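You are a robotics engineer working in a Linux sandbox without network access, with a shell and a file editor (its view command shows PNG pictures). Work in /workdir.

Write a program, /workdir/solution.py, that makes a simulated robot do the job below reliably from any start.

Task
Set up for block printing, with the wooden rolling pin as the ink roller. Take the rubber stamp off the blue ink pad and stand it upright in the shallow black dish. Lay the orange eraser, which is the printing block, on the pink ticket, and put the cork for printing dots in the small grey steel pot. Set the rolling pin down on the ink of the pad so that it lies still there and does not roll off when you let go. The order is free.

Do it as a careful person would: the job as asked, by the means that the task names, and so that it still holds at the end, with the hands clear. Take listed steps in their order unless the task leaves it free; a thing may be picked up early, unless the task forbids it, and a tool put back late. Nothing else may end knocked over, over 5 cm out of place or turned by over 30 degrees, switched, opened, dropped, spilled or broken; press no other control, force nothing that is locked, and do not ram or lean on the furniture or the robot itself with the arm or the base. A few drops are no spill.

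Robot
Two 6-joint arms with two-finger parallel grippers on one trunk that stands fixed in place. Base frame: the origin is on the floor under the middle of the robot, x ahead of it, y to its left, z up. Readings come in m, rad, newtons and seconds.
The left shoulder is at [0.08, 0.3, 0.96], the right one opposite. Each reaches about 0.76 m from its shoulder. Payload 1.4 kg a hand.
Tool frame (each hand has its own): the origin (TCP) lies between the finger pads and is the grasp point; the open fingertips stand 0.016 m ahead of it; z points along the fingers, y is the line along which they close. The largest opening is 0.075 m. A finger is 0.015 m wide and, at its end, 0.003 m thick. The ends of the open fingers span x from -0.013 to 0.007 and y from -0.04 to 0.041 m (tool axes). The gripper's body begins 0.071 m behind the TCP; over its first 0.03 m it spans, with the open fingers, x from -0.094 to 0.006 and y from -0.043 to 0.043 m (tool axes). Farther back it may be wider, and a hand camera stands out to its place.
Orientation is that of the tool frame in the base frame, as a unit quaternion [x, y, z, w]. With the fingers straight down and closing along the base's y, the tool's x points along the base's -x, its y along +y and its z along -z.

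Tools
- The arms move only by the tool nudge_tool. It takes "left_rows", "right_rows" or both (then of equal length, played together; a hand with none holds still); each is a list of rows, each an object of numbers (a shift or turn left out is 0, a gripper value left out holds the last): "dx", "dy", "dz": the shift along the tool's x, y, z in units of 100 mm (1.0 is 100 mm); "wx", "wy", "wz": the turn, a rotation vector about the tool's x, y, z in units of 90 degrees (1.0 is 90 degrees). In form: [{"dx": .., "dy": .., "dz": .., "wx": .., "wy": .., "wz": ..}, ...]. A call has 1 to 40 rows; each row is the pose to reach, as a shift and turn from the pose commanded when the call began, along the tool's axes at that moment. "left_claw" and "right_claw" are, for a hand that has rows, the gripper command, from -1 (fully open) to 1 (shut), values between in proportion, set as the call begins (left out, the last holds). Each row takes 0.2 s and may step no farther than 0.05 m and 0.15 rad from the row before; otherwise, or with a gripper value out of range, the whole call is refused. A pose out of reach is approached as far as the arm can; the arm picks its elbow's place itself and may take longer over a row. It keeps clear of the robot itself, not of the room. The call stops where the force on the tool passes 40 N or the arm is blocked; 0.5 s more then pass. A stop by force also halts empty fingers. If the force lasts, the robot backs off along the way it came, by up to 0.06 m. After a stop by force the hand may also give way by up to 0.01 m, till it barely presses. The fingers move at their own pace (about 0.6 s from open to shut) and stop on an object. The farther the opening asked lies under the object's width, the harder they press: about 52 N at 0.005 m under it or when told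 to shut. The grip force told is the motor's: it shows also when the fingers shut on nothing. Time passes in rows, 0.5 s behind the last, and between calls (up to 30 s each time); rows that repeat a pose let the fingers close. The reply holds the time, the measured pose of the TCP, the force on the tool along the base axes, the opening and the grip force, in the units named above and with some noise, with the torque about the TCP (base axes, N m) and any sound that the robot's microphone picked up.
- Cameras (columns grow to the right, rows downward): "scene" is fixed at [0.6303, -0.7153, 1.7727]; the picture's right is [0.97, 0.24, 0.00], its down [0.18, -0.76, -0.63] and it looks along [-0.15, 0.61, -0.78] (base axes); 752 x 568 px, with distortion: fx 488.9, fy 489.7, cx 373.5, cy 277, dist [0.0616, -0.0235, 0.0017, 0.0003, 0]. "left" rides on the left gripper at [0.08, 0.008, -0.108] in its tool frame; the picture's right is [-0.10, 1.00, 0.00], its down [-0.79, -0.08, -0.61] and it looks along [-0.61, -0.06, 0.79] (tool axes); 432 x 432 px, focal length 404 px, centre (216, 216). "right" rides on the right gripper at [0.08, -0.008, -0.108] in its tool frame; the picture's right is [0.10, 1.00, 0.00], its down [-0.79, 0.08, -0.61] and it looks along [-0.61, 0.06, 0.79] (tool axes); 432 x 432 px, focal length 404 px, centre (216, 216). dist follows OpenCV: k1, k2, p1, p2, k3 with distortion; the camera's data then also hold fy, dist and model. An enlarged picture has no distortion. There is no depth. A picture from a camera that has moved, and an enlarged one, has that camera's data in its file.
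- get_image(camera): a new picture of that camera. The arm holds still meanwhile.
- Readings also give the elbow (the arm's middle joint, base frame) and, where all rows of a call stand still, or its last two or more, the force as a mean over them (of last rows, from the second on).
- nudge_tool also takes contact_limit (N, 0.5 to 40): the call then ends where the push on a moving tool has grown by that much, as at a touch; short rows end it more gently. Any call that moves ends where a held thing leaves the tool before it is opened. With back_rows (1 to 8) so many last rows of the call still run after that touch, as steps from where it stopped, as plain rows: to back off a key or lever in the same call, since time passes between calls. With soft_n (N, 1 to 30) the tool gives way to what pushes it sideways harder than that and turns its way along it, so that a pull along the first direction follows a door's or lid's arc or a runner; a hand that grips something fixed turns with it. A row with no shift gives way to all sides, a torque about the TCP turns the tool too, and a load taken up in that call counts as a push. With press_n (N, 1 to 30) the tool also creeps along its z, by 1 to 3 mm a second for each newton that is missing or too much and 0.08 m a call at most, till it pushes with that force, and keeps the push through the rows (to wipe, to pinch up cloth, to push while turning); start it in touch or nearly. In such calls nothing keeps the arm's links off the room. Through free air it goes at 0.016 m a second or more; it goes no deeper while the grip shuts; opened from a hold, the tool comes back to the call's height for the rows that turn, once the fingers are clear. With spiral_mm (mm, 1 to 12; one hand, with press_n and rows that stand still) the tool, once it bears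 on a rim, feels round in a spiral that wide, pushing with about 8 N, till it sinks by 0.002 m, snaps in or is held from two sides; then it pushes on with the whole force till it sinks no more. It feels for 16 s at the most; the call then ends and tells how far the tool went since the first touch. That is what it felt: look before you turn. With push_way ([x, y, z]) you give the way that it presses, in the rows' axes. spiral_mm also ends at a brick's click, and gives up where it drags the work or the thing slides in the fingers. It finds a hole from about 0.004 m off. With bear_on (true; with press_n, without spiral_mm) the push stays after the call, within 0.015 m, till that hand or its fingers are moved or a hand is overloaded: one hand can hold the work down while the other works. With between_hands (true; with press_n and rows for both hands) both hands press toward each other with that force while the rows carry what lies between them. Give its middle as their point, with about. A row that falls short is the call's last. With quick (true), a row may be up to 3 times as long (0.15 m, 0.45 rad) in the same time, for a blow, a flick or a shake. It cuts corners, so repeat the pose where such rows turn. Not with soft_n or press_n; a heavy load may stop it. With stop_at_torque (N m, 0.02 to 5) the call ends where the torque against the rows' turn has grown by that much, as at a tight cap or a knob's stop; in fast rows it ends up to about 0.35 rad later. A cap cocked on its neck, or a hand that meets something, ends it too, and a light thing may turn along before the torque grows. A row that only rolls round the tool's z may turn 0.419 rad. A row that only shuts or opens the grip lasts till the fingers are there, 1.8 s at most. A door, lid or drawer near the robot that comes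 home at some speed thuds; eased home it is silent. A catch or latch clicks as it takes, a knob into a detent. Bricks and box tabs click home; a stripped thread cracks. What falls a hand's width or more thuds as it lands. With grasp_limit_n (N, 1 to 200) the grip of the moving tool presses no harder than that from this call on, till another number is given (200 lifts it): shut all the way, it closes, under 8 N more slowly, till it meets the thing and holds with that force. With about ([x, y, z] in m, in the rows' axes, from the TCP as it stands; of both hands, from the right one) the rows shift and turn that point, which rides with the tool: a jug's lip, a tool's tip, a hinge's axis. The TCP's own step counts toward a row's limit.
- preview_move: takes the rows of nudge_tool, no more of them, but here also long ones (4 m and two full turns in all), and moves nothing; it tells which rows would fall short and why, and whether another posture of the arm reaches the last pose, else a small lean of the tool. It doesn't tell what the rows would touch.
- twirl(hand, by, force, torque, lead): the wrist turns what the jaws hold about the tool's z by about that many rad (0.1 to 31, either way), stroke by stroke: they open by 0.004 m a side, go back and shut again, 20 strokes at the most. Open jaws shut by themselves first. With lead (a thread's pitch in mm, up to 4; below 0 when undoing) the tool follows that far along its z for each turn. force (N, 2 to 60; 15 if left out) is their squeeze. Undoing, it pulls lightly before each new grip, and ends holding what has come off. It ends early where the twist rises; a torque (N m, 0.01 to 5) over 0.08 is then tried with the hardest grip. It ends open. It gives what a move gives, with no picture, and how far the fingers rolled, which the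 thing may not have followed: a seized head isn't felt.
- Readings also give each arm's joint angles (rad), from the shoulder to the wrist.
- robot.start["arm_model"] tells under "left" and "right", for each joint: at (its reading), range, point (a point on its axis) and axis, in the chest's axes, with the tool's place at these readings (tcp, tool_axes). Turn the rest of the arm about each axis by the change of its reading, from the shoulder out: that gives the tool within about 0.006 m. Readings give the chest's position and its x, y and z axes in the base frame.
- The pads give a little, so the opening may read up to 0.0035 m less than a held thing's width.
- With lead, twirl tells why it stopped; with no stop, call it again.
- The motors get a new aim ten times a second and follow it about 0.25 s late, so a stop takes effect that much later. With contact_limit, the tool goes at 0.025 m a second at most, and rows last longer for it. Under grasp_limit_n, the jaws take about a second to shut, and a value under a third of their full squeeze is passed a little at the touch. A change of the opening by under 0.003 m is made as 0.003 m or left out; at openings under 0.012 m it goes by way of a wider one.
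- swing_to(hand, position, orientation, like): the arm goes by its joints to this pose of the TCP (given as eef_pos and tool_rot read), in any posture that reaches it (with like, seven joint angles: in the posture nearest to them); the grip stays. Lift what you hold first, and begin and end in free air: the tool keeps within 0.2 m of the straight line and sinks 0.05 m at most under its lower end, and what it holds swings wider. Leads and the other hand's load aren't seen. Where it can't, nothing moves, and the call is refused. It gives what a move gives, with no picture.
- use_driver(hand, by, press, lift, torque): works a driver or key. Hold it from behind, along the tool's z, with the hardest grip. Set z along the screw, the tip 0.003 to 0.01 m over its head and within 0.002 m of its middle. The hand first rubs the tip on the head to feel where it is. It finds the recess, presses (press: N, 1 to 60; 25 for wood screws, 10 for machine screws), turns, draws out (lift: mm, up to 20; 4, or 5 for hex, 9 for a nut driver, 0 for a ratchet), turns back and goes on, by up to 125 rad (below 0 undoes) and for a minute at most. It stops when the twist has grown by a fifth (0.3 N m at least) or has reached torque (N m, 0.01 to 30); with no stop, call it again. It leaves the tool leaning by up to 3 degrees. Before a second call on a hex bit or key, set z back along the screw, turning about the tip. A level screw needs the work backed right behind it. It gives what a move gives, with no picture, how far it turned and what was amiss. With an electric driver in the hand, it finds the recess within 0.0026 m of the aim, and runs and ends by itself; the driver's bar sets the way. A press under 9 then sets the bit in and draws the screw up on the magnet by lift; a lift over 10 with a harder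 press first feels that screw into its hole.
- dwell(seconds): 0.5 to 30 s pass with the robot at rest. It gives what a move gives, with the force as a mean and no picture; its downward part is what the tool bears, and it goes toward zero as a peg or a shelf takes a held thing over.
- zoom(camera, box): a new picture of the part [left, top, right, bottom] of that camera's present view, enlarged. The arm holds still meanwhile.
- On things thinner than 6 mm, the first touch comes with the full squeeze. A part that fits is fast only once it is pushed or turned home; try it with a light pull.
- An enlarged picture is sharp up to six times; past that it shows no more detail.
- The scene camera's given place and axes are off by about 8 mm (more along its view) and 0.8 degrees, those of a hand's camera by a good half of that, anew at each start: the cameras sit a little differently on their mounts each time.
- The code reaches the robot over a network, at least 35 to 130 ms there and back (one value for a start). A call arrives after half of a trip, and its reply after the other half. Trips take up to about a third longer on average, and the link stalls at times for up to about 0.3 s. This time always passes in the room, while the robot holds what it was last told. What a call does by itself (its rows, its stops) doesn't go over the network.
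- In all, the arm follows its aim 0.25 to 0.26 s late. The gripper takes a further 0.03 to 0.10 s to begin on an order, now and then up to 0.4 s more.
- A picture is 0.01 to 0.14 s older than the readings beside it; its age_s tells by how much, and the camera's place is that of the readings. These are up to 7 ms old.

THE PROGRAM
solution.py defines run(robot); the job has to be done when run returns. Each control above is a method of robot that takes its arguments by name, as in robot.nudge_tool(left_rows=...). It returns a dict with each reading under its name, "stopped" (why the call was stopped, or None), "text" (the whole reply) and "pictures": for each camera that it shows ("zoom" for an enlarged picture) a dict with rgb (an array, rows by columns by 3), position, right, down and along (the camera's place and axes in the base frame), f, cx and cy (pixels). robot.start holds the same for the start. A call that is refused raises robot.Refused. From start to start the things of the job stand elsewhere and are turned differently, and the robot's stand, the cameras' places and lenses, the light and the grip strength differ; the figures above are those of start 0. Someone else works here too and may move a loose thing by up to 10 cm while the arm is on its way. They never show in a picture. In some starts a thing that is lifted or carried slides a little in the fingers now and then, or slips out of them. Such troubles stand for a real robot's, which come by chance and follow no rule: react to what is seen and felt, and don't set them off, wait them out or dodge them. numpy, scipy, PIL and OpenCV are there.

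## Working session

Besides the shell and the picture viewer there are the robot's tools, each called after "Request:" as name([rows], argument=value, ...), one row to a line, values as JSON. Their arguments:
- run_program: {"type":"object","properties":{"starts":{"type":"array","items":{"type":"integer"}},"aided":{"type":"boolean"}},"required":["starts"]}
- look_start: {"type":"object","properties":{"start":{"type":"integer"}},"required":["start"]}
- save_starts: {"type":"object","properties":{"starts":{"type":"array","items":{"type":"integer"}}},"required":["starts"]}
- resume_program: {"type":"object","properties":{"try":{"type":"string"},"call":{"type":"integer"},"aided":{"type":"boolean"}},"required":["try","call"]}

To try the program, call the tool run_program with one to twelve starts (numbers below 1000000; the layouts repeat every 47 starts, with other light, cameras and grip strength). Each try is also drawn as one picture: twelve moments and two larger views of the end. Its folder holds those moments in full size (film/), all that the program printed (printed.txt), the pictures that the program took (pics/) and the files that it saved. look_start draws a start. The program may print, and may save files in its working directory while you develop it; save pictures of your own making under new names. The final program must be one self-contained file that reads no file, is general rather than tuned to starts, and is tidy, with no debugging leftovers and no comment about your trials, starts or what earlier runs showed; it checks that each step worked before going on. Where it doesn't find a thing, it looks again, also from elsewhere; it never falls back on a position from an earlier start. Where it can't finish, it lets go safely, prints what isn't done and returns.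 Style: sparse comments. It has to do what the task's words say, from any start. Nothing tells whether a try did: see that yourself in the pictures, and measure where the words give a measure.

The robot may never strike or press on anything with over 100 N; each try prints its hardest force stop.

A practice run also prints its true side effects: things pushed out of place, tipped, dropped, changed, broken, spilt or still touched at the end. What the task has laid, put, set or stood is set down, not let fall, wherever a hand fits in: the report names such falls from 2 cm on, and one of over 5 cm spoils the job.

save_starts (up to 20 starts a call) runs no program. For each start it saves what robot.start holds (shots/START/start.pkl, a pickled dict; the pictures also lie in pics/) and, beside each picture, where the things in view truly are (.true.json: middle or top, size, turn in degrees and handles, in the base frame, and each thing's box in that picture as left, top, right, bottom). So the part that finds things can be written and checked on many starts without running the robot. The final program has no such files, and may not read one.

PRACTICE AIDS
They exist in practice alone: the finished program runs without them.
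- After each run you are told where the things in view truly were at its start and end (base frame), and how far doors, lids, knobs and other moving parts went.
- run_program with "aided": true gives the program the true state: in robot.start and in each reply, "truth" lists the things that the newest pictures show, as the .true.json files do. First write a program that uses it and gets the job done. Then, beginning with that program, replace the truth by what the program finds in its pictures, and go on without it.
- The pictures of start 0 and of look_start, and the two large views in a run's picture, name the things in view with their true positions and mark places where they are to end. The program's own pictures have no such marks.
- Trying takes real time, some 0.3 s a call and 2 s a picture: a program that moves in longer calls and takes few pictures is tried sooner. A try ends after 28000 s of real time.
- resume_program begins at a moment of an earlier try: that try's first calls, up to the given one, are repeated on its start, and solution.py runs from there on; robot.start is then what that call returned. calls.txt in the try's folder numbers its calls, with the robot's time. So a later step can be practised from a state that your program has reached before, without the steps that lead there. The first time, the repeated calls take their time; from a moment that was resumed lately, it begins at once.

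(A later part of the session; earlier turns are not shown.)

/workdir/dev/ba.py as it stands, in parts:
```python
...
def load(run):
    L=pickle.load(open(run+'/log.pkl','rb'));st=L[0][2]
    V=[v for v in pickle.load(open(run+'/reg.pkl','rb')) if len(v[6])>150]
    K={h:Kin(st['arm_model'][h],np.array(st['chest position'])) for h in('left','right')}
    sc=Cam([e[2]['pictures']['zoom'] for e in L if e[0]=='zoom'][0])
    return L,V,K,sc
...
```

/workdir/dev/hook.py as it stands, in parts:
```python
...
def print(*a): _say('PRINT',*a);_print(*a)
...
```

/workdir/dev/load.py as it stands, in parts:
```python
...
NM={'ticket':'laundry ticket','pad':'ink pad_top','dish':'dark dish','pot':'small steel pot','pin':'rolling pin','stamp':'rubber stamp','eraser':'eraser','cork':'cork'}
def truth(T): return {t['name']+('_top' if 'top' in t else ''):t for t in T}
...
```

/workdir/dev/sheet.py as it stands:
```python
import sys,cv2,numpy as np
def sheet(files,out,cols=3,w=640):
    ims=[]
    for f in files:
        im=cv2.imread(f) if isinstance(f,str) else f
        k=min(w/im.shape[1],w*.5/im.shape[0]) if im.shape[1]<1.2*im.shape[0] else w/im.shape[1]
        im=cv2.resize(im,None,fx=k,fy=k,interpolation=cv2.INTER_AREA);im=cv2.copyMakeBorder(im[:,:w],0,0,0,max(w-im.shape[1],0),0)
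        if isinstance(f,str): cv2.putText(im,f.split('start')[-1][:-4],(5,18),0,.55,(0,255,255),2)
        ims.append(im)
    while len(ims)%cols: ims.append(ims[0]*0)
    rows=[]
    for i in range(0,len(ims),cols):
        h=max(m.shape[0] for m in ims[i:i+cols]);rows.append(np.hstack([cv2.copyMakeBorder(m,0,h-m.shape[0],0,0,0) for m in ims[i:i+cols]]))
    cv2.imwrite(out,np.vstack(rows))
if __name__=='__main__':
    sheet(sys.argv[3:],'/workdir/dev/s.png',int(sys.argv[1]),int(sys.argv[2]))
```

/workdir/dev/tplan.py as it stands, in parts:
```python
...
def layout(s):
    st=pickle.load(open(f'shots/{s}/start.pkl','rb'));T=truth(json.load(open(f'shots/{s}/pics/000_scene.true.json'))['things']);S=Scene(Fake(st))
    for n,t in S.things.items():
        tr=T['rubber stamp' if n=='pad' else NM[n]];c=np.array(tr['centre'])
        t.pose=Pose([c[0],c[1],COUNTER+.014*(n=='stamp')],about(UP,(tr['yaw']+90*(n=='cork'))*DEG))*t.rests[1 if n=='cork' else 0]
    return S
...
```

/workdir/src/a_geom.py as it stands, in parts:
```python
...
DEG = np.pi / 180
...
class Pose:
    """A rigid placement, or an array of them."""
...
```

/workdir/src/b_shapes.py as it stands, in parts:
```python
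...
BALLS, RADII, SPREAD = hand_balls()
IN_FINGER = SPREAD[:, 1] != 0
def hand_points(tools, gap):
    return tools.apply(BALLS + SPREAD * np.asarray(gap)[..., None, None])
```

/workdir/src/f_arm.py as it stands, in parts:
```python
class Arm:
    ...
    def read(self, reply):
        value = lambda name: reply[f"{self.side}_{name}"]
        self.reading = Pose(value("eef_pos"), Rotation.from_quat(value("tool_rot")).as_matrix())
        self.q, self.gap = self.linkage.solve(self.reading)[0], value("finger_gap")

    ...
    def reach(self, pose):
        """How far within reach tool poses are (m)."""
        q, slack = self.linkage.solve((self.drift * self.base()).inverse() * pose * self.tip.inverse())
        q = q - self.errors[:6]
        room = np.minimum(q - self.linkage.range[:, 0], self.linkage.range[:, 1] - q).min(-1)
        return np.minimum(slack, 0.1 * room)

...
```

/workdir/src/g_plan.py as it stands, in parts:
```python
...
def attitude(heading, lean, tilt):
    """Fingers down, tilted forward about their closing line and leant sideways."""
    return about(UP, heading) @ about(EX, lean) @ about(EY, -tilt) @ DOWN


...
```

```bash
cd /workdir && cat src/h_scene.py; cat dev/hook.py dev/mk.sh dev/ed.py dev/load.py dev/tplan.py; ls runs
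```

```text
PARKED = np.array([-1.4, -0.25, 1.1, 1.2, 1.57, 0])
READY = np.array([0, -0.25, 1.1, 1.2, 1.57, 0])
OUTLOOKS = np.array([[0.3, 0.4, 1, 1.2, 1.3, -1.9], [0.8, 0.5, 1.3, 0.65, 2.4, -0.9], [0.6, 0, 1.5, 1.2, 2.3, -0.6],
                     [-0.1, 0.4, 1, 1.3, 0.7, 0.8], [0.4, 0.3, 1, 1.4, 1.6, 1], [0.5, -0.1, 1.7, 0.7, 1.5, 1.7]])
FLOOR_SIZES = {"dish": 0.055, "pot": 0.035, "ticket": (0.0635, 0.038), "pad": (0.055, 0.036)}
SURE, STILL_THERE = 0.5, 0.38
SPOTS = grid(np.arange(0.36, 0.86, 0.005), np.arange(-0.64, 0.64, 0.005), [COUNTER])


class Scene:
    """What is known of the counter, and the ways of looking at it."""

    def __init__(self, robot):
        self.robot, self.things = robot, make_things()
        self.arms = [Arm(robot, side) for side in SIDES]
        self.overview = View.of(robot.start["pictures"]["scene"])
        self.twist = np.zeros(6)
        self.chart = self.bare = None
        self.held, self.potted = None, False

    def placed(self):
        return [thing for thing in self.things.values() if thing.pose]

    def others(self, thing):
        return [(other, other.pose) for other in self.placed() if other is not thing]

    def over(self, name, points, margin=0.0):
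        """Which points lie over the floor of the dish, the pot, the ticket or the pad's ink."""
        base = self.things[name].pose
        if not base:
            return np.zeros(points.shape[:-1], bool)
        half, flat = np.array(FLOOR_SIZES[name]) - margin, abs(base.local(points)[..., :2])
        return (flat < half).all(-1) if half.size == 2 else length(flat) < half

    def rests_on(self, thing, spots):
        """The spots, raised onto what the thing would rest on there."""
        spots = spots.copy()
        for name, floor in FLOORS.items() if thing.name in GOALS else []:
            spots[self.over(name, spots), 2] = COUNTER + floor - 0.002 * (name == "pad" and thing.name != "pin")
        return spots

    def lies_on(self, name, base, margin=0.0):
        thing = self.things[name]
        return bool(thing.pose) and thing is not self.held and bool(self.over(base, thing.pose.p, margin))

    def is_done(self, name):
        if name == "cork":
            return self.potted
        margin = {"stamp": 0.025, "eraser": 0.008, "pin": 0.016}[name]
        return self.lies_on(name, GOALS[name], margin) and (name != "stamp" or self.things[name].pose.R[2, 2] > 0.9)

    def tile(self, x, y, half):
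        """An enlarged part of the scene camera's view, with the arms masked."""
        uv = self.overview.project(grid([x - 0.25, x + 0.25], [y - half, y + half], [COUNTER]))
        size = np.array(self.overview.mask.shape[::-1])
        box = np.r_[uv.min(0).clip(0, size - 60), uv.max(0).clip(60, size)].astype(int).tolist()
        view = View.of(self.robot.zoom(camera="scene", box=box)["pictures"]["zoom"])
        view.pose = view.pose.moved(self.twist)
        for arm in self.arms:
            arm.hide_in(view)
        return view

    def tiles(self):
        return [self.tile(0.6, y, 0.17) for y in (-0.42, -0.14, 0.14, 0.42)]

    def hand_view(self, arm):
        """Takes the hand's picture and corrects the arm's pose by it."""
        q, view = arm.picture(self.robot.get_image(camera=arm.side)["pictures"][arm.side])
        if register(self.chart, view, self.placed(), rough=False):
            arm.drift = view.pose * arm.camera(q).inverse()
        view.pose = arm.drift * arm.camera(q)
        return view

    def clearing(self, points):
        """How far the points lie from anything but bare wood."""
        return sample(self.bare, (points - MAP_CORNER)[..., 1::-1] / MAP_CELL)

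    def search(self, thing, views, near=None):
        """The best sighting of the thing, anywhere or within the reach of a shove from a place."""
        spots = SPOTS if near is None else SPOTS[length((SPOTS - near)[:, :2]) < 0.14]
        spots, others = self.rests_on(thing, spots), self.others(thing)
        best = UNSEEN
        for pose in [pose for view in views for pose in candidates(thing, view, spots, thing.rests, others)]:
            sighting = judge(thing, pose, views, sliding(thing, 0.008), others)
            if sighting.score * ramp(sighting.seen, 0.15, 0.4) > best.score:
                best = sighting
        return judge(thing, best.pose, views, sliding(thing, 0.008), others) if best.score > 0.4 else UNSEEN

    def locate(self, thing, views, anywhere=False):
        """Refits the thing, or finds it elsewhere; it is lost if its place is in sight and empty."""
        stay = judge(thing, thing.pose, views, sliding(thing, 0.005), self.others(thing)) if thing.pose else UNSEEN
        best = stay if stay.seen > 0.3 else UNSEEN
        for near in ([thing.pose.p] if thing.pose else []) + [None] * anywhere:
            if near is not None or best.score < max(0.85 * thing.score, SURE):
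                found = self.search(thing, views, near)
                if found.score > max(best.score + 0.03, SURE, 0.75 * thing.score):
                    best = found
        if best.score > STILL_THERE:
            thing.pose, thing.last_seen = best.pose, best.pose.p
            thing.score = max(thing.score, best.score * anywhere)
        elif stay.seen > 0.3:
            thing.pose = None

    def loose(self):
        """The things that can be seen where they lie."""
        return [thing for thing in self.things.values()
                if thing is not self.held and not (thing.name == "cork" and self.potted)]

    def update(self, views, wanted):
        """Locates the wanted thing and any that has left its place; tells how far the farthest has moved."""
        moved = 0.0
        for thing in self.loose():
            if not (before := thing.pose):
                continue
            sharp = [view for view in views if view.grain_at(before.p) < 0.0025]
            if thing is not wanted:
                sighting = judge(thing, before, sharp, sliding(thing, 0.005), self.others(thing))
                if sighting.seen < 0.6 or sighting.score > 0.7 * thing.score:
                    continue
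            self.locate(thing, views if thing is wanted else sharp)
            if thing is not wanted:
                thing.pose = thing.pose or before
            moved = max(moved, thing.apart(before) if thing.pose else np.inf)
        return moved

    def locate_all(self, tiles):
        view = mosaic(tiles)
        for thing in self.loose():
            self.locate(thing, [view], anywhere=True)
        return view

    def draw_map(self, tiles):
        self.chart, wood = grain(self.locate_all(tiles), self.placed())
        wood = cv2.morphologyEx(np.uint8(wood), cv2.MORPH_CLOSE, np.ones((7, 7)))
        self.bare = cv2.distanceTransform(wood, cv2.DIST_L2, 3) * MAP_CELL

    def cork_in_pot(self, view):
        points = grid(span(0.03, 0.002), span(0.03, 0.002), [0.064])
        uv = view.project(self.things["pot"].pose.apply(points[length(points[:, :2]) < 0.03]))
        return np.mean(view.shows(uv) & (sample(view.colour("grey"), uv) < 0.2)) > 0.1

    def calibrate(self):
        tiles = self.tiles()
        self.draw_map(tiles)
        shots, pictures = [], {arm: [] for arm in self.arms}
        for arm in self.arms:
            arm.follow([READY], 0.035)
            for q in OUTLOOKS:
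                arm.follow([q], 0.035)
                pictures[arm].append(self.robot.get_image(camera=arm.side)["pictures"][arm.side])
                q, view = arm.picture(pictures[arm][-1])
                if matches := register(self.chart, view, self.placed(), rough=True):
                    shots.append((arm, q, view, matches))
            arm.follow([READY, PARKED], 0.035)
        self.twist = adjust(tiles[0].pose, self.arms, shots)
        for arm in self.arms:
            arm.find_fingers(pictures[arm])
        for thing in self.things.values():
            thing.pose, thing.score = None, 0.0




import pickle as _pk, time as _tm
np.set_printoptions(linewidth=200,suppress=True,precision=1)
_V=[];_R=[None];_LOG=[]
def _say(*a): _LOG.append(' '.join(map(str,(f"{_R[0].last['time']:.0f}s #{_R[0].n}",)+a)))
class Logged:
    def __init__(s,r): s._r=r;s.start=r.start;s.Refused=r.Refused;s.log=[('start',{},r.start)];s.last=r.start;s.n=0;s.truth={}
    def __getattr__(s,n):
        f=getattr(s._r,n)
        def g(**k):
            r=f(**k);s.log.append((n,k,r));s.n+=1
            if 'time' in r:s.last=r
            if r.get('stopped'):_say('STOPPED',r['stopped'])
            for t in r.get('truth',[]):s.truth[t['name']+('_top' if 'top' in t else '')]=t
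            return r
        return g
def _ang(R):
    lean=np.arcsin(R[2,1]);h=np.arctan2(-R[0,1],R[1,1]);M=about(EX,-lean)@about(UP,-h)@R@DOWN
    return f'h{h/DEG:.0f} l{lean/DEG:.0f} t{-np.arctan2(M[0,2],M[0,0])/DEG:.0f}'
def _wrap(cls,name,before=None,after=None):
    f=getattr(cls,name)
    def g(*a,**k):
        x=before(*a,**k) if before else None
        r=f(*a,**k)
        if after:after(r,x,*a,**k)
        return r
    setattr(cls,name,g)
def _draw(view,things):
    im=view.rgb[...,::-1].copy();im[view.mask==0]=im[view.mask==0]*.7+np.array([40,0,40])
    for t in things:
        P,N,W=t.outline(t.pose,view.pose.p);k=(W>0)&~hidden(P,view.pose.p,[(t,t.pose)])&(view.pose.local(P)[:,2]>.02)
        for u in view.project(P[k]): cv2.circle(im,(int(round(u[0])),int(round(u[1]))),1,(0,255,0),-1)
    return im
_J={};_judge=judge
def judge(thing,*a):
    r=_judge(thing,*a);_J.setdefault(thing.name,[]).append(r);return r
def _upd(r,x,s,views,*a,**k):
    _say('  see',' '.join(f"{n[:3]} {v[0].score:.2f}/{v[0].seen:.1f}"+(f">{max(z.score for z in v[1:]):.2f}" if v[1:] else '') for n,v in _J.items() if v[0].seen>0 or v[1:]),f'moved {r*1e3:.0f}','LOST '+str(m) if (m:=[n for n,t in s.things.items() if not t.pose and t in s.loose()]) else '');_J.clear()
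    ims=[_draw(v,s.placed()) for v in views];ims=[cv2.resize(i,(i.shape[1]*480//i.shape[0],480)) if i.shape[1]<1000 else i[60:620] for i in ims]
    _V.append((_R[0].n,[(v.rgb,v.pose.p,v.pose.R,v.focal,v.centre,v.mask) for v in views],{n:t.pose and (t.pose.p,t.pose.R) for n,t in s.things.items()},s.held and s.held.name))
    cv2.imwrite(f'see{_R[0].n:03d}.jpg',np.hstack(ims))
_wrap(Scene,'update',None,_upd)
_wrap(Scene,'locate_all',None,lambda r,x,s,t:_upd(0,x,s,[r]))
_wrap(Job,'peek',None,lambda r,x,s,p:_say('PEEK',p*1e3,bool(r)))
_reg=register
def register(chart,view,things,rough):
    p=view.pose;r=_reg(chart,view,things,rough);m=Pose([0,0,.135])
    if not rough or not r:_say('  reg',len(r[0]) if r else None,(p*m).twist_to(view.pose*m)*np.repeat([1e3,1/DEG],3))
    return r
_wrap(Scene,'calibrate',None,lambda r,x,s:_say('calibrated tips',[a.tip.p*1e3 for a in s.arms]))
_wrap(Job,'take',lambda s,t,p:_say('TAKE',t.name,p.arm.side,f'{p.pick.cost:.1f}/{p.cost:.1f}',_ang(p.pick.tool.R),p.pick.tool.p*1e3,f'gap {p.pick.gap*1e3:.0f}'),lambda r,x,s,t,p:_say('  gripped gap',p.arm.gap,'hold',s.hold.p*1e3))
_wrap(Job,'put',lambda s,a,t,g:_say('PUT',g.__name__))
_wrap(Job,'descend',None,lambda r,x,s,a,h,t,stop:_say('  down',_ang(t.R),f'stop {stop*1e3:.0f} at',(a.tool(a.q).p-t.p)*1e3))
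_wrap(Job,'press',None,lambda r,x,s,a,t:_say('  pressed at',(a.tool(a.q).p-t.p)*1e3,'aim',round((a.tool(a.target).p-t.p)[2]*1e3),'F',_R[0].last[a.side+'_ft_force']))
_wrap(Arm,'grip',lambda a,*k,**o:a.tool(a.q).p,lambda r,x,a,g,**o:_say(f'  grip {g*1e3:.0f} ->',a.gap*1e3,'shift',(a.tool(a.q).p-x)*1e3))
_wrap(Job,'look',lambda s,a,*t:s.hold,lambda r,x,s,a,*t:s.scene.held and x is not s.hold and _say('  slid',x.twist_to(s.hold)*np.repeat([1e3,1/DEG],3)))
_print=print
def print(*a): _say('PRINT',*a);_print(*a)
_run=run
def run(robot):
    r=_R[0]=Logged(robot);t=_tm.time();c=_tm.process_time()
    try:_run(r)
    finally:
        _print('real',round(_tm.time()-t),'cpu',round(_tm.process_time()-c),'sim',r.last['time'],'calls',r.n);_pk.dump(r.log,open('log.pkl','wb'))
        _pk.dump(_V,open('views.pkl','wb'))
        open('trace.txt','w').write('\n'.join(_LOG)+'\n')
#!/bin/bash
# mk.sh [extra files]: development build
cd /workdir; cat src/*.py "$@" dev/hook.py > solution.py; python3 -m py_compile solution.py
def sub(f,a,b):
    f='/workdir/src/'+f if '/' not in f else f
    s=open(f).read();assert s.count(a)==1,(f,s.count(a),a);open(f,'w').write(s.replace(a,b))
import pickle,json,sys,time,glob
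exec(''.join(open(f).read() for f in sorted(glob.glob('/workdir/src/*.py'))))
np.set_printoptions(linewidth=200,suppress=True,precision=2)
NM={'ticket':'laundry ticket','pad':'ink pad_top','dish':'dark dish','pot':'small steel pot','pin':'rolling pin','stamp':'rubber stamp','eraser':'eraser','cork':'cork'}
def truth(T): return {t['name']+('_top' if 'top' in t else ''):t for t in T}
def draw(view,things,im=None):
    im=view.rgb[...,::-1].copy() if im is None else im
    for t in things:
        if t.pose is None: continue
        P,N,W=t.outline(t.pose,view.pose.p);k=(W>0)&~hidden(P,view.pose.p,[(t,t.pose)])
        for u in view.project(P[k]): cv2.circle(im,(int(round(u[0])),int(round(u[1]))),1,(0,255,0),-1)
    return im
class Fake:
    def __init__(s,start): s.start=start
def states(d):
    for n,vs,ps,held in pickle.load(open(d+'/views.pkl','rb')):
        V=[]
        for rgb,p,R,f,c,m in vs: V.append(View(rgb,Pose(p,R),f,c));V[-1].mask=m
        th=make_things()
        for k,t in th.items(): t.pose=ps[k] and Pose(*ps[k])
        yield n,V,th,held
exec(open('/workdir/dev/sheet.py').read().split("if __name__")[0])
exec(open('dev/load.py').read())
def layout(s):
    st=pickle.load(open(f'shots/{s}/start.pkl','rb'));T=truth(json.load(open(f'shots/{s}/pics/000_scene.true.json'))['things']);S=Scene(Fake(st))
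    for n,t in S.things.items():
        tr=T['rubber stamp' if n=='pad' else NM[n]];c=np.array(tr['centre'])
        t.pose=Pose([c[0],c[1],COUNTER+.014*(n=='stamp')],about(UP,(tr['yaw']+90*(n=='cork'))*DEG))*t.rests[1 if n=='cork' else 0]
    return S
def bare(S):
    m=np.ones(MAP_SIZE[::-1],np.uint8);m[:110]=0;m[510:]=0
    for t in S.placed(): cv2.fillConvexPoly(m,cv2.convexHull(((t.pose.apply(t.skin)-MAP_CORNER)[:,1::-1]/MAP_CELL).astype(np.int32)),0)
    S.bare=cv2.distanceTransform(m,cv2.DIST_L2,3)*MAP_CELL
def ang(R):
    lean=np.arcsin(R[2,1]);h=np.arctan2(-R[0,1],R[1,1]);M=about(EX,-lean)@about(UP,-h)@R@DOWN
    return f'l{lean/DEG:.0f} t{-np.arctan2(M[0,2],M[0,0])/DEG:.0f}'
if __name__=='__main__':
  names=sys.argv[1].split(',')
  for s in map(int,sys.argv[2:]):
    S=layout(s);P=Planner(S);o=f'{s:2d}'
    for n in GOALS:
      t=S.things[n];t0=time.time()
      if n not in names:
          t.pose=Pose(S.things['dish'].pose.p+UP*.007) if n=='stamp' else t.pose if n=='pin' else None;continue
      for k in range(3):
        bare(S);tg=P.onto_goal(t);b=P.transfer(t,tg,20);rel=False
        if not b or b.cost>7:
            o+=f' | ({b.cost if b else 99:.0f})'
            if r:=P.transfer(t,a:=P.aside(t),b.cost-3 if b else 30):b,tg,rel=r,a,True
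        if not b:o+=f' | {n[:2]} NONE';t.pose=None;break
        hold=settled(b.pick.tool.inverse()*t.pose,t);pl=P.place(b.arm,t,hold,b.width,tg)
        o+=f' | {n[:2]} {b.arm.side[0]} {b.pick.cost:.1f}+{pl.cost:.1f} w{b.width*1e3:.0f} {ang(b.pick.tool.R)}>{ang(pl.tool.R)}'
        t.pose=pl.tool*hold
        if not rel:break
        t.pose=Pose(np.r_[t.pose.p[:2],COUNTER],about(UP,t.pose.yaw))*t.rests[0]
      if n=='cork':t.pose=None
      if time.time()-t0>5:o+=f' {time.time()-t0:.0f}s'
    print(o,flush=True)
002_start1
005_start6
006_start6
007_start6
008_start12
008_start26
008_start3
009_start13
009_start2
009_start31
009_start4
009_start45
009_start5
009_start50
009_start9
010_start12
010_start3
011_start3
011_start5
011_start9
012_start12
012_start2
012_start3
012_start4
012_start5
012_start9
013_start101
013_start102
013_start103
013_start104
013_start105
013_start106
013_start107
013_start108
013_start109
013_start110
013_start111
013_start112
```

```bash
cd /workdir && ls shots | head -70 | tr '\n' ' '; python3 - <<'E'
import json
for s in (26,45):
    T=json.load(open(f'shots/{s}/pics/000_scene.true.json'))
    print(s)
    for t in T['things']: print('  ',t)
E
python3 dev/sheet.py 2 750 shots/26/pics/000_scene.png shots/45/pics/000_scene.png; cat runs/013_start105/trace.txt | tail -15
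```

```text
0 1 10 11 12 13 14 15 16 17 18 19 2 20 21 22 23 24 25 26 27 28 29 3 30 31 32 33 34 35 36 37 38 39 4 40 41 42 43 44 45 46 47 48 49 5 50 51 52 53 54 55 56 57 58 59 6 7 8 9 26
   {'name': 'rubber stamp', 'centre': [0.589, -0.14, 0.963], 'size': [0.062, 0.032, 0.078], 'yaw': -90.0, 'tilt': 0, 'foot_top_z': [0.924, 1.002], 'handles': [[0.589, -0.14, 0.985]], 'box': [457, 322, 499, 370]}
   {'name': 'dark dish', 'centre': [0.668, -0.316, 0.926], 'size': [0.15, 0.15, 0.032], 'yaw': -173.0, 'tilt': 0, 'foot_top_z': [0.91, 0.942], 'box': [549, 343, 659, 439]}
   {'name': 'eraser', 'centre': [0.703, -0.022, 0.916], 'size': [0.062, 0.022, 0.012], 'yaw': -59.0, 'tilt': 0, 'foot_top_z': [0.91, 0.922], 'box': [446, 265, 484, 284]}
   {'name': 'laundry ticket', 'centre': [0.641, 0.232, 0.911], 'size': [0.127, 0.076, 0.002], 'yaw': 1.0, 'tilt': 0, 'foot_top_z': [0.91, 0.912], 'box': [301, 191, 377, 248]}
   {'name': 'cork', 'centre': [0.587, -0.03, 0.921], 'size': [0.019, 0.04, 0.022], 'yaw': 147.0, 'tilt': 0, 'foot_top_z': [0.91, 0.932], 'box': [416, 301, 433, 328]}
   {'name': 'small steel pot', 'centre': [0.445, 0.164, 0.943], 'size': [0.08, 0.08, 0.065], 'yaw': -34.0, 'tilt': 0, 'foot_top_z': [0.91, 0.975], 'box': [253, 257, 307, 318]}
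   {'name': 'rolling pin', 'centre': [0.5, -0.14, 0.938], 'size': [0.42, 0.055, 0.055], 'yaw': -90.0, 'tilt': 0, 'foot_top_z': [0.91, 0.965], 'handles': [[0.5, 0.03, 0.938], [0.5, -0.31, 0.938]], 'box': [341, 301, 561, 487]}
   {'name': 'ink pad', 'top': [0.589, -0.14, 0.924], 'size': [0.096, 0.058], 'yaw': -90.0}
   {'name': 'ink pad', 'centre': [0.625, -0.14, 0.918], 'size': [0.11, 0.144, 0.016], 'yaw': -90.0, 'tilt': 0, 'foot_top_z': [0.91, 0.926], 'box': [436, 297, 544, 393]}
   {'name': 'cupboard door', 'centre': [0.427, -0.095, 0.51], 'handles': [[0.38, -0.373, 0.746]], 'moves': 'turns', 'axis': [0.0, 0.0, -1.0], 'pivot': [0.418, 0.22, 0.509], 'now': 0.0, 'shut_open': [0.0, 94.0], 'box': [263, 345, 504, 572]}
45
   {'name': 'rubber stamp', 'centre': [0.514, -0.159, 0.963], 'size': [0.062, 0.032, 0.078], 'yaw': -90.0, 'tilt': 0, 'foot_top_z': [0.924, 1.002], 'handles': [[0.514, -0.159, 0.985]], 'box': [379, 331, 401, 378]}
   {'name': 'dark dish', 'centre': [0.572, -0.311, 0.926], 'size': [0.15, 0.15, 0.032], 'yaw': -2.0, 'tilt': 0, 'foot_top_z': [0.91, 0.942], 'box': [391, 388, 491, 471]}
   {'name': 'eraser', 'centre': [0.753, -0.048, 0.916], 'size': [0.062, 0.022, 0.012], 'yaw': 7.0, 'tilt': 0, 'foot_top_z': [0.91, 0.922], 'box': [490, 304, 525, 321]}
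   {'name': 'laundry ticket', 'centre': [0.636, 0.238, 0.911], 'size': [0.127, 0.076, 0.002], 'yaw': -86.0, 'tilt': 0, 'foot_top_z': [0.91, 0.912], 'box': [396, 207, 445, 247]}
   {'name': 'cork', 'centre': [0.561, -0.022, 0.921], 'size': [0.019, 0.04, 0.022], 'yaw': 73.0, 'tilt': 0, 'foot_top_z': [0.91, 0.932], 'box': [393, 303, 416, 316]}
   {'name': 'small steel pot', 'centre': [0.479, 0.256, 0.943], 'size': [0.08, 0.08, 0.065], 'yaw': 177.0, 'tilt': 0, 'foot_top_z': [0.91, 0.975], 'box': [325, 191, 366, 237]}
   {'name': 'rolling pin', 'centre': [0.41, -0.215, 0.938], 'size': [0.42, 0.055, 0.055], 'yaw': 94.0, 'tilt': 0, 'foot_top_z': [0.91, 0.965], 'handles': [[0.422, -0.385, 0.938], [0.398, -0.045, 0.938]], 'box': [306, 301, 364, 504]}
   {'name': 'ink pad', 'top': [0.514, -0.159, 0.924], 'size': [0.096, 0.058], 'yaw': -90.0}
   {'name': 'ink pad', 'centre': [0.55, -0.159, 0.918], 'size': [0.11, 0.144, 0.016], 'yaw': -90.0, 'tilt': 0, 'foot_top_z': [0.91, 0.926], 'box': [366, 339, 458, 396]}
398s #201   see tic 0.94/1.0 pad 0.74/1.1 dis 0.72/0.8 pot 0.49/0.1 pin 0.58/1.4>0.58 sta 0.64/1.0 era 0.79/1.0 moved 1 
404s #204   reg 122 [ 0.2  0.1 -0.9 -0.2 -0.2  0.1]
404s #205   see tic 0.93/1.0 pad 0.76/1.1 dis 0.74/0.8 pot 0.48/0.1 pin 0.57/1.3 sta 0.65/1.0 era 0.79/1.0 moved 0 
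409s #207   down h87 l0 t30 stop 0 at [0.2 1.4 0.5]
411s #208   grip 0 -> 55.1 shift [-0.7 -0.2 -0.1]
411s #208   gripped gap 0.0551 hold [-2.8 -0.   1.8]
416s #210 PUT onto_goal
420s #212   reg 248 [-0.5  0.3 -1.5 -0.2  0.1  0.2]
420s #213   see pin 0.58/1.1>0.60 tic 0.95/1.0 pad 0.71/1.0>0.80 dis 0.72/1.0 sta 0.60/1.0 era 0.79/1.0 moved 8 
427s #217   reg 142 [ 0.2 -0.6 -1.9 -0.2  0.1  0.1]
427s #218   see pin 0.61/1.2>0.62 tic 0.94/1.0 pad 0.77/0.9 dis 0.72/1.0 sta 0.58/1.0 era 0.79/1.0 moved 0 
433s #221   down h79 l-5 t30 stop 7 at [-0.4  0.8  5.8]
436s #223   pressed at [-0.2  0.3  0.4] aim -5 F [4.4, 0.3, -1.1]
438s #224   grip 61 -> 61.1 shift [ 0.  -0.2 -0.7]
442s #226   grip 75 -> 75.1 shift [-0.4  0.1 -0. ]
```

View /workdir/dev/s.png

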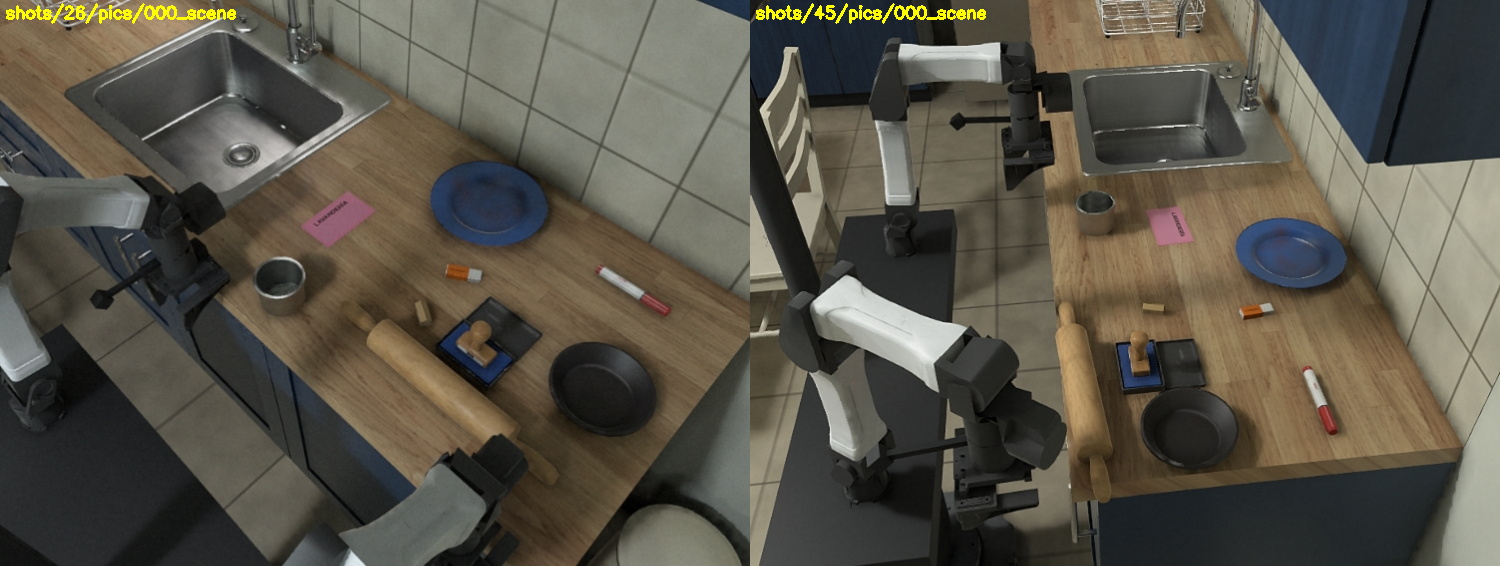

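```bash
cd /workdir && for d in runs/013* runs/012*; do [ -f $d/trace.txt ] && grep -B1 -A1 "grip 6[01] " $d/trace.txt | tail -3 | cut -c1-110 | tr '\n' '|'; echo; done; python3 - <<'E'
import pickle
L=pickle.load(open('runs/013_start107/log.pkl','rb'))
for i,(n,k,r) in enumerate(L):
    if r.get('stopped'):
        print(i,n,r['stopped']);print(r['text'][:900])
        for j in (i-1,i,i+1): print(L[j][0],L[j][2].get('right_eef_pos'),L[j][2].get('right_finger_gap'))
E
python3 - <<'E'
exec(open('dev/tplan.py').read().split("if __name__")[0])
S=layout(45);a=S.arms[1];print(a.linkage.range/DEG, a.linkage.links, a.linkage.centre, a.linkage.points[:2],a.linkage.zero/DEG,a.linkage.signs)
E
```

```text
381s #201   pressed at [0.9 0.4 1.6] aim -2 F [-0.4, 0.0, -3.8]|382s #202   grip 61 -> 61.1 shift [ 3.9  4.  11.2]|386s #204   grip 75 -> 74.89999999999999 shift [-0.   0.6  0.4]|
377s #192   pressed at [ 0.5 -1.  -0. ] aim -5 F [8.1, 2.2, 0.8]|379s #193   grip 61 -> 61.199999999999996 shift [3.8 2.8 6.1]|383s #195   grip 75 -> 74.89999999999999 shift [0.6 0.6 2. ]|
377s #196   pressed at [0.5 0.9 6.4] aim -2 F [2.9, 0.7, 0.3]|378s #197   grip 61 -> 61.199999999999996 shift [5.3 3.7 1.9]|382s #199   grip 75 -> 75.0 shift [2.5 0.6 0.4]|

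436s #223   pressed at [-0.2  0.3  0.4] aim -5 F [4.4, 0.3, -1.1]|438s #224   grip 61 -> 61.1 shift [ 0.  -0.2 -0.7]|442s #226   grip 75 -> 75.1 shift [-0.4  0.1 -0. ]|
357s #186   pressed at [ 0.7 -0.3  1.5] aim -2 F [5.6, 1.8, 1.4]|358s #187   grip 61 -> 61.400000000000006 shift [3.7 5.5 4.8]|363s #189   grip 75 -> 75.0 shift [2.  0.5 2.8]|
432s #221   pressed at [0.2 0.1 3.8] aim -2 F [-6.6, 1.2, -5.9]|433s #222   grip 61 -> 61.6 shift [ 7.7  3.8 10.3]|437s #224   grip 75 -> 74.5 shift [0.1 0.4 0.5]|




438s #218   pressed at [-0.1  0.5  4.7] aim -2 F [-3.3, -0.5, -1.7]|439s #219   grip 61 -> 61.1 shift [4.9 3.8 3.6]|443s #221   grip 75 -> 75.0 shift [1.9 1.  1.3]|
375s #181   pressed at [0.7 0.2 2.5] aim -2 F [9.9, 1.9, -0.6]|376s #182   grip 61 -> 61.199999999999996 shift [ 5.4  6.8 20.3]|381s #184   grip 75 -> 75.0 shift [-1.2  0.1 -0. ]|


387s #183   pressed at [ 0.3  0.7 -5.4] aim -8 F [4.4, 0.7, -0.2]|389s #184   grip 61 -> 61.199999999999996 shift [3.3 5.5 3.9]|393s #186   grip 75 -> 75.0 shift [2.7 1.  6.4]|

371s #174   pressed at [0.3 0.3 2.1] aim -2 F [9.1, 2.7, 0.7]|372s #175   grip 61 -> 61.0 shift [2.6 5.3 3.3]|376s #177   grip 75 -> 75.0 shift [0.6 0.1 1. ]|
182 nudge_tool stopped in row 11 (right hand): the held thing left the tool; the commanded pose is now the measured one
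time: 356.2
left_eef_pos: [0.109, 0.59, 1.2734]
left_tool_rot: [-0.551, 0.654, 0.335, 0.396]
left_ft_force: [-0.2, 0.1, 0.4]
left_ft_torque: [-0.01, 0.0, 0.0]
left_finger_gap: 0.0293
left_gripper_force: 0.1
left_joint angles: [-1.405, -0.241, 0.0, 1.089, 1.203, 1.569, -0.003]
left_elbow: [0.0531, 0.258, 1.2159]
right_eef_pos: [0.4349, -0.2472, 0.9889]
right_tool_rot: [0.702, 0.702, 0.093, -0.075]
right_ft_force: [-0.1, 0.7, 1.0]
right_ft_torque: [0.01, -0.02, 0.02]
right_finger_gap: 0.0
right_gripper_force: 40.5
right_joint angles: [-0.079, 0.384, 0.0, 1.389, 1.36, 1.332, 1.494]
right_elbow: [0.1788, -0.3091, 1.2051]
right joints allow a turn about the tool's z of: [0.524, -3.665]
chest position: [0.0001, 0.0001, 0.9601]
chest axes: [[1.0, 0.0, 0.0], [0.0, 1.0, 0.0], [0.0, 0.0, 1.0]]
stopped in row 11 (right hand): the held thing left the tool; the commanded pose is now the measured one
nudge_tool [0.4351, -0.2471, 0.9384] 0.0551
nudge_tool [0.4349, -0.2472, 0.9889] 0.0
swing_to [0.4349, -0.2472, 0.9889] 0.0
[[-148.  173.]
 [ -88.  118.]
 [   2.  175.]
 [ -88.   88.]
 [   2.  178.]
 [-118.  118.]] [0.26 0.25 0.07] [-0.04  0.   -0.17] [[ 0.06 -0.3   0.92]
 [ 0.08 -0.31  0.96]] [  0.     0.03  13.75 -13.77  90.    -0.01] [ 1.  1.  1.  1. -1.  1.]
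```

```bash
cd /workdir && python3 - <<'E'
exec(open('dev/tplan.py').read().split("if __name__")[0])
rows={}
for s in range(47):
    T=truth(json.load(open(f'shots/{s}/pics/000_scene.true.json'))['things'])
    for n in NM:
        if NM[n] in T:
            t=T[NM[n]];c=np.array(t.get('centre',t.get('top')))
            d=min(np.hypot(c[0]-.08,c[1]-y) for y in(.3,-.3));rows.setdefault(n,[]).append((round(d*1e3),s))
for n,r in rows.items(): print(n,sorted(r)[-7:],min(r))
S=layout(45);a=S.arms[1]
sh=a.linkage.points[0]
print('max radius from shoulder (0.08) of the TCP at z=.92, by tilt; lowest non-finger ball above TCP')
for tilt in (30,40,45,50,55,60):
    R=attitude(0,0,tilt*DEG);r=np.arange(.5,.85,.001);P=Pose(np.c_[.08+r,r*0-.3,r*0+.92],np.broadcast_to(R,(len(r),3,3)))
    ok=a.reach(P)>0;pts=hand_points(Pose(R=R),.04);print(tilt,r[ok].max().round(3),((pts[:,2]-RADII)[~IN_FINGER].min()*1e3).round(),((pts[:,2]-RADII)[IN_FINGER].min()*1e3).round())
E
```

```text
ticket [(589, 3), (601, 5), (601, 39), (628, 13), (634, 35), (637, 41), (642, 42)] (449, 36)
pad [(517, 25), (519, 21), (519, 36), (525, 22), (534, 26), (548, 46), (569, 17)] (435, 42)
dish [(594, 29), (595, 13), (596, 46), (597, 17), (598, 18), (608, 9), (625, 25)] (469, 14)
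pot [(448, 41), (451, 31), (461, 13), (463, 37), (496, 36), (504, 42), (511, 29)] (335, 40)
pin [(437, 27), (438, 34), (445, 25), (447, 21), (447, 36), (449, 26), (494, 17)] (335, 41)
stamp [(517, 25), (519, 21), (519, 36), (525, 22), (534, 26), (548, 46), (569, 17)] (435, 42)
eraser [(644, 13), (646, 11), (646, 44), (664, 0), (677, 4), (682, 26), (719, 45)] (459, 21)
cork [(574, 20), (574, 26), (603, 3), (615, 7), (616, 5), (616, 33), (626, 15)] (403, 4)
max radius from shoulder (0.08) of the TCP at z=.92, by tilt; lowest non-finger ball above TCP
30 0.561 38.0 -17.0
40 0.607 14.0 -16.0
45 0.629 1.0 -15.0
50 0.65 -12.0 -15.0
55 0.67 -25.0 -14.0
60 0.688 -38.0 -13.0
```

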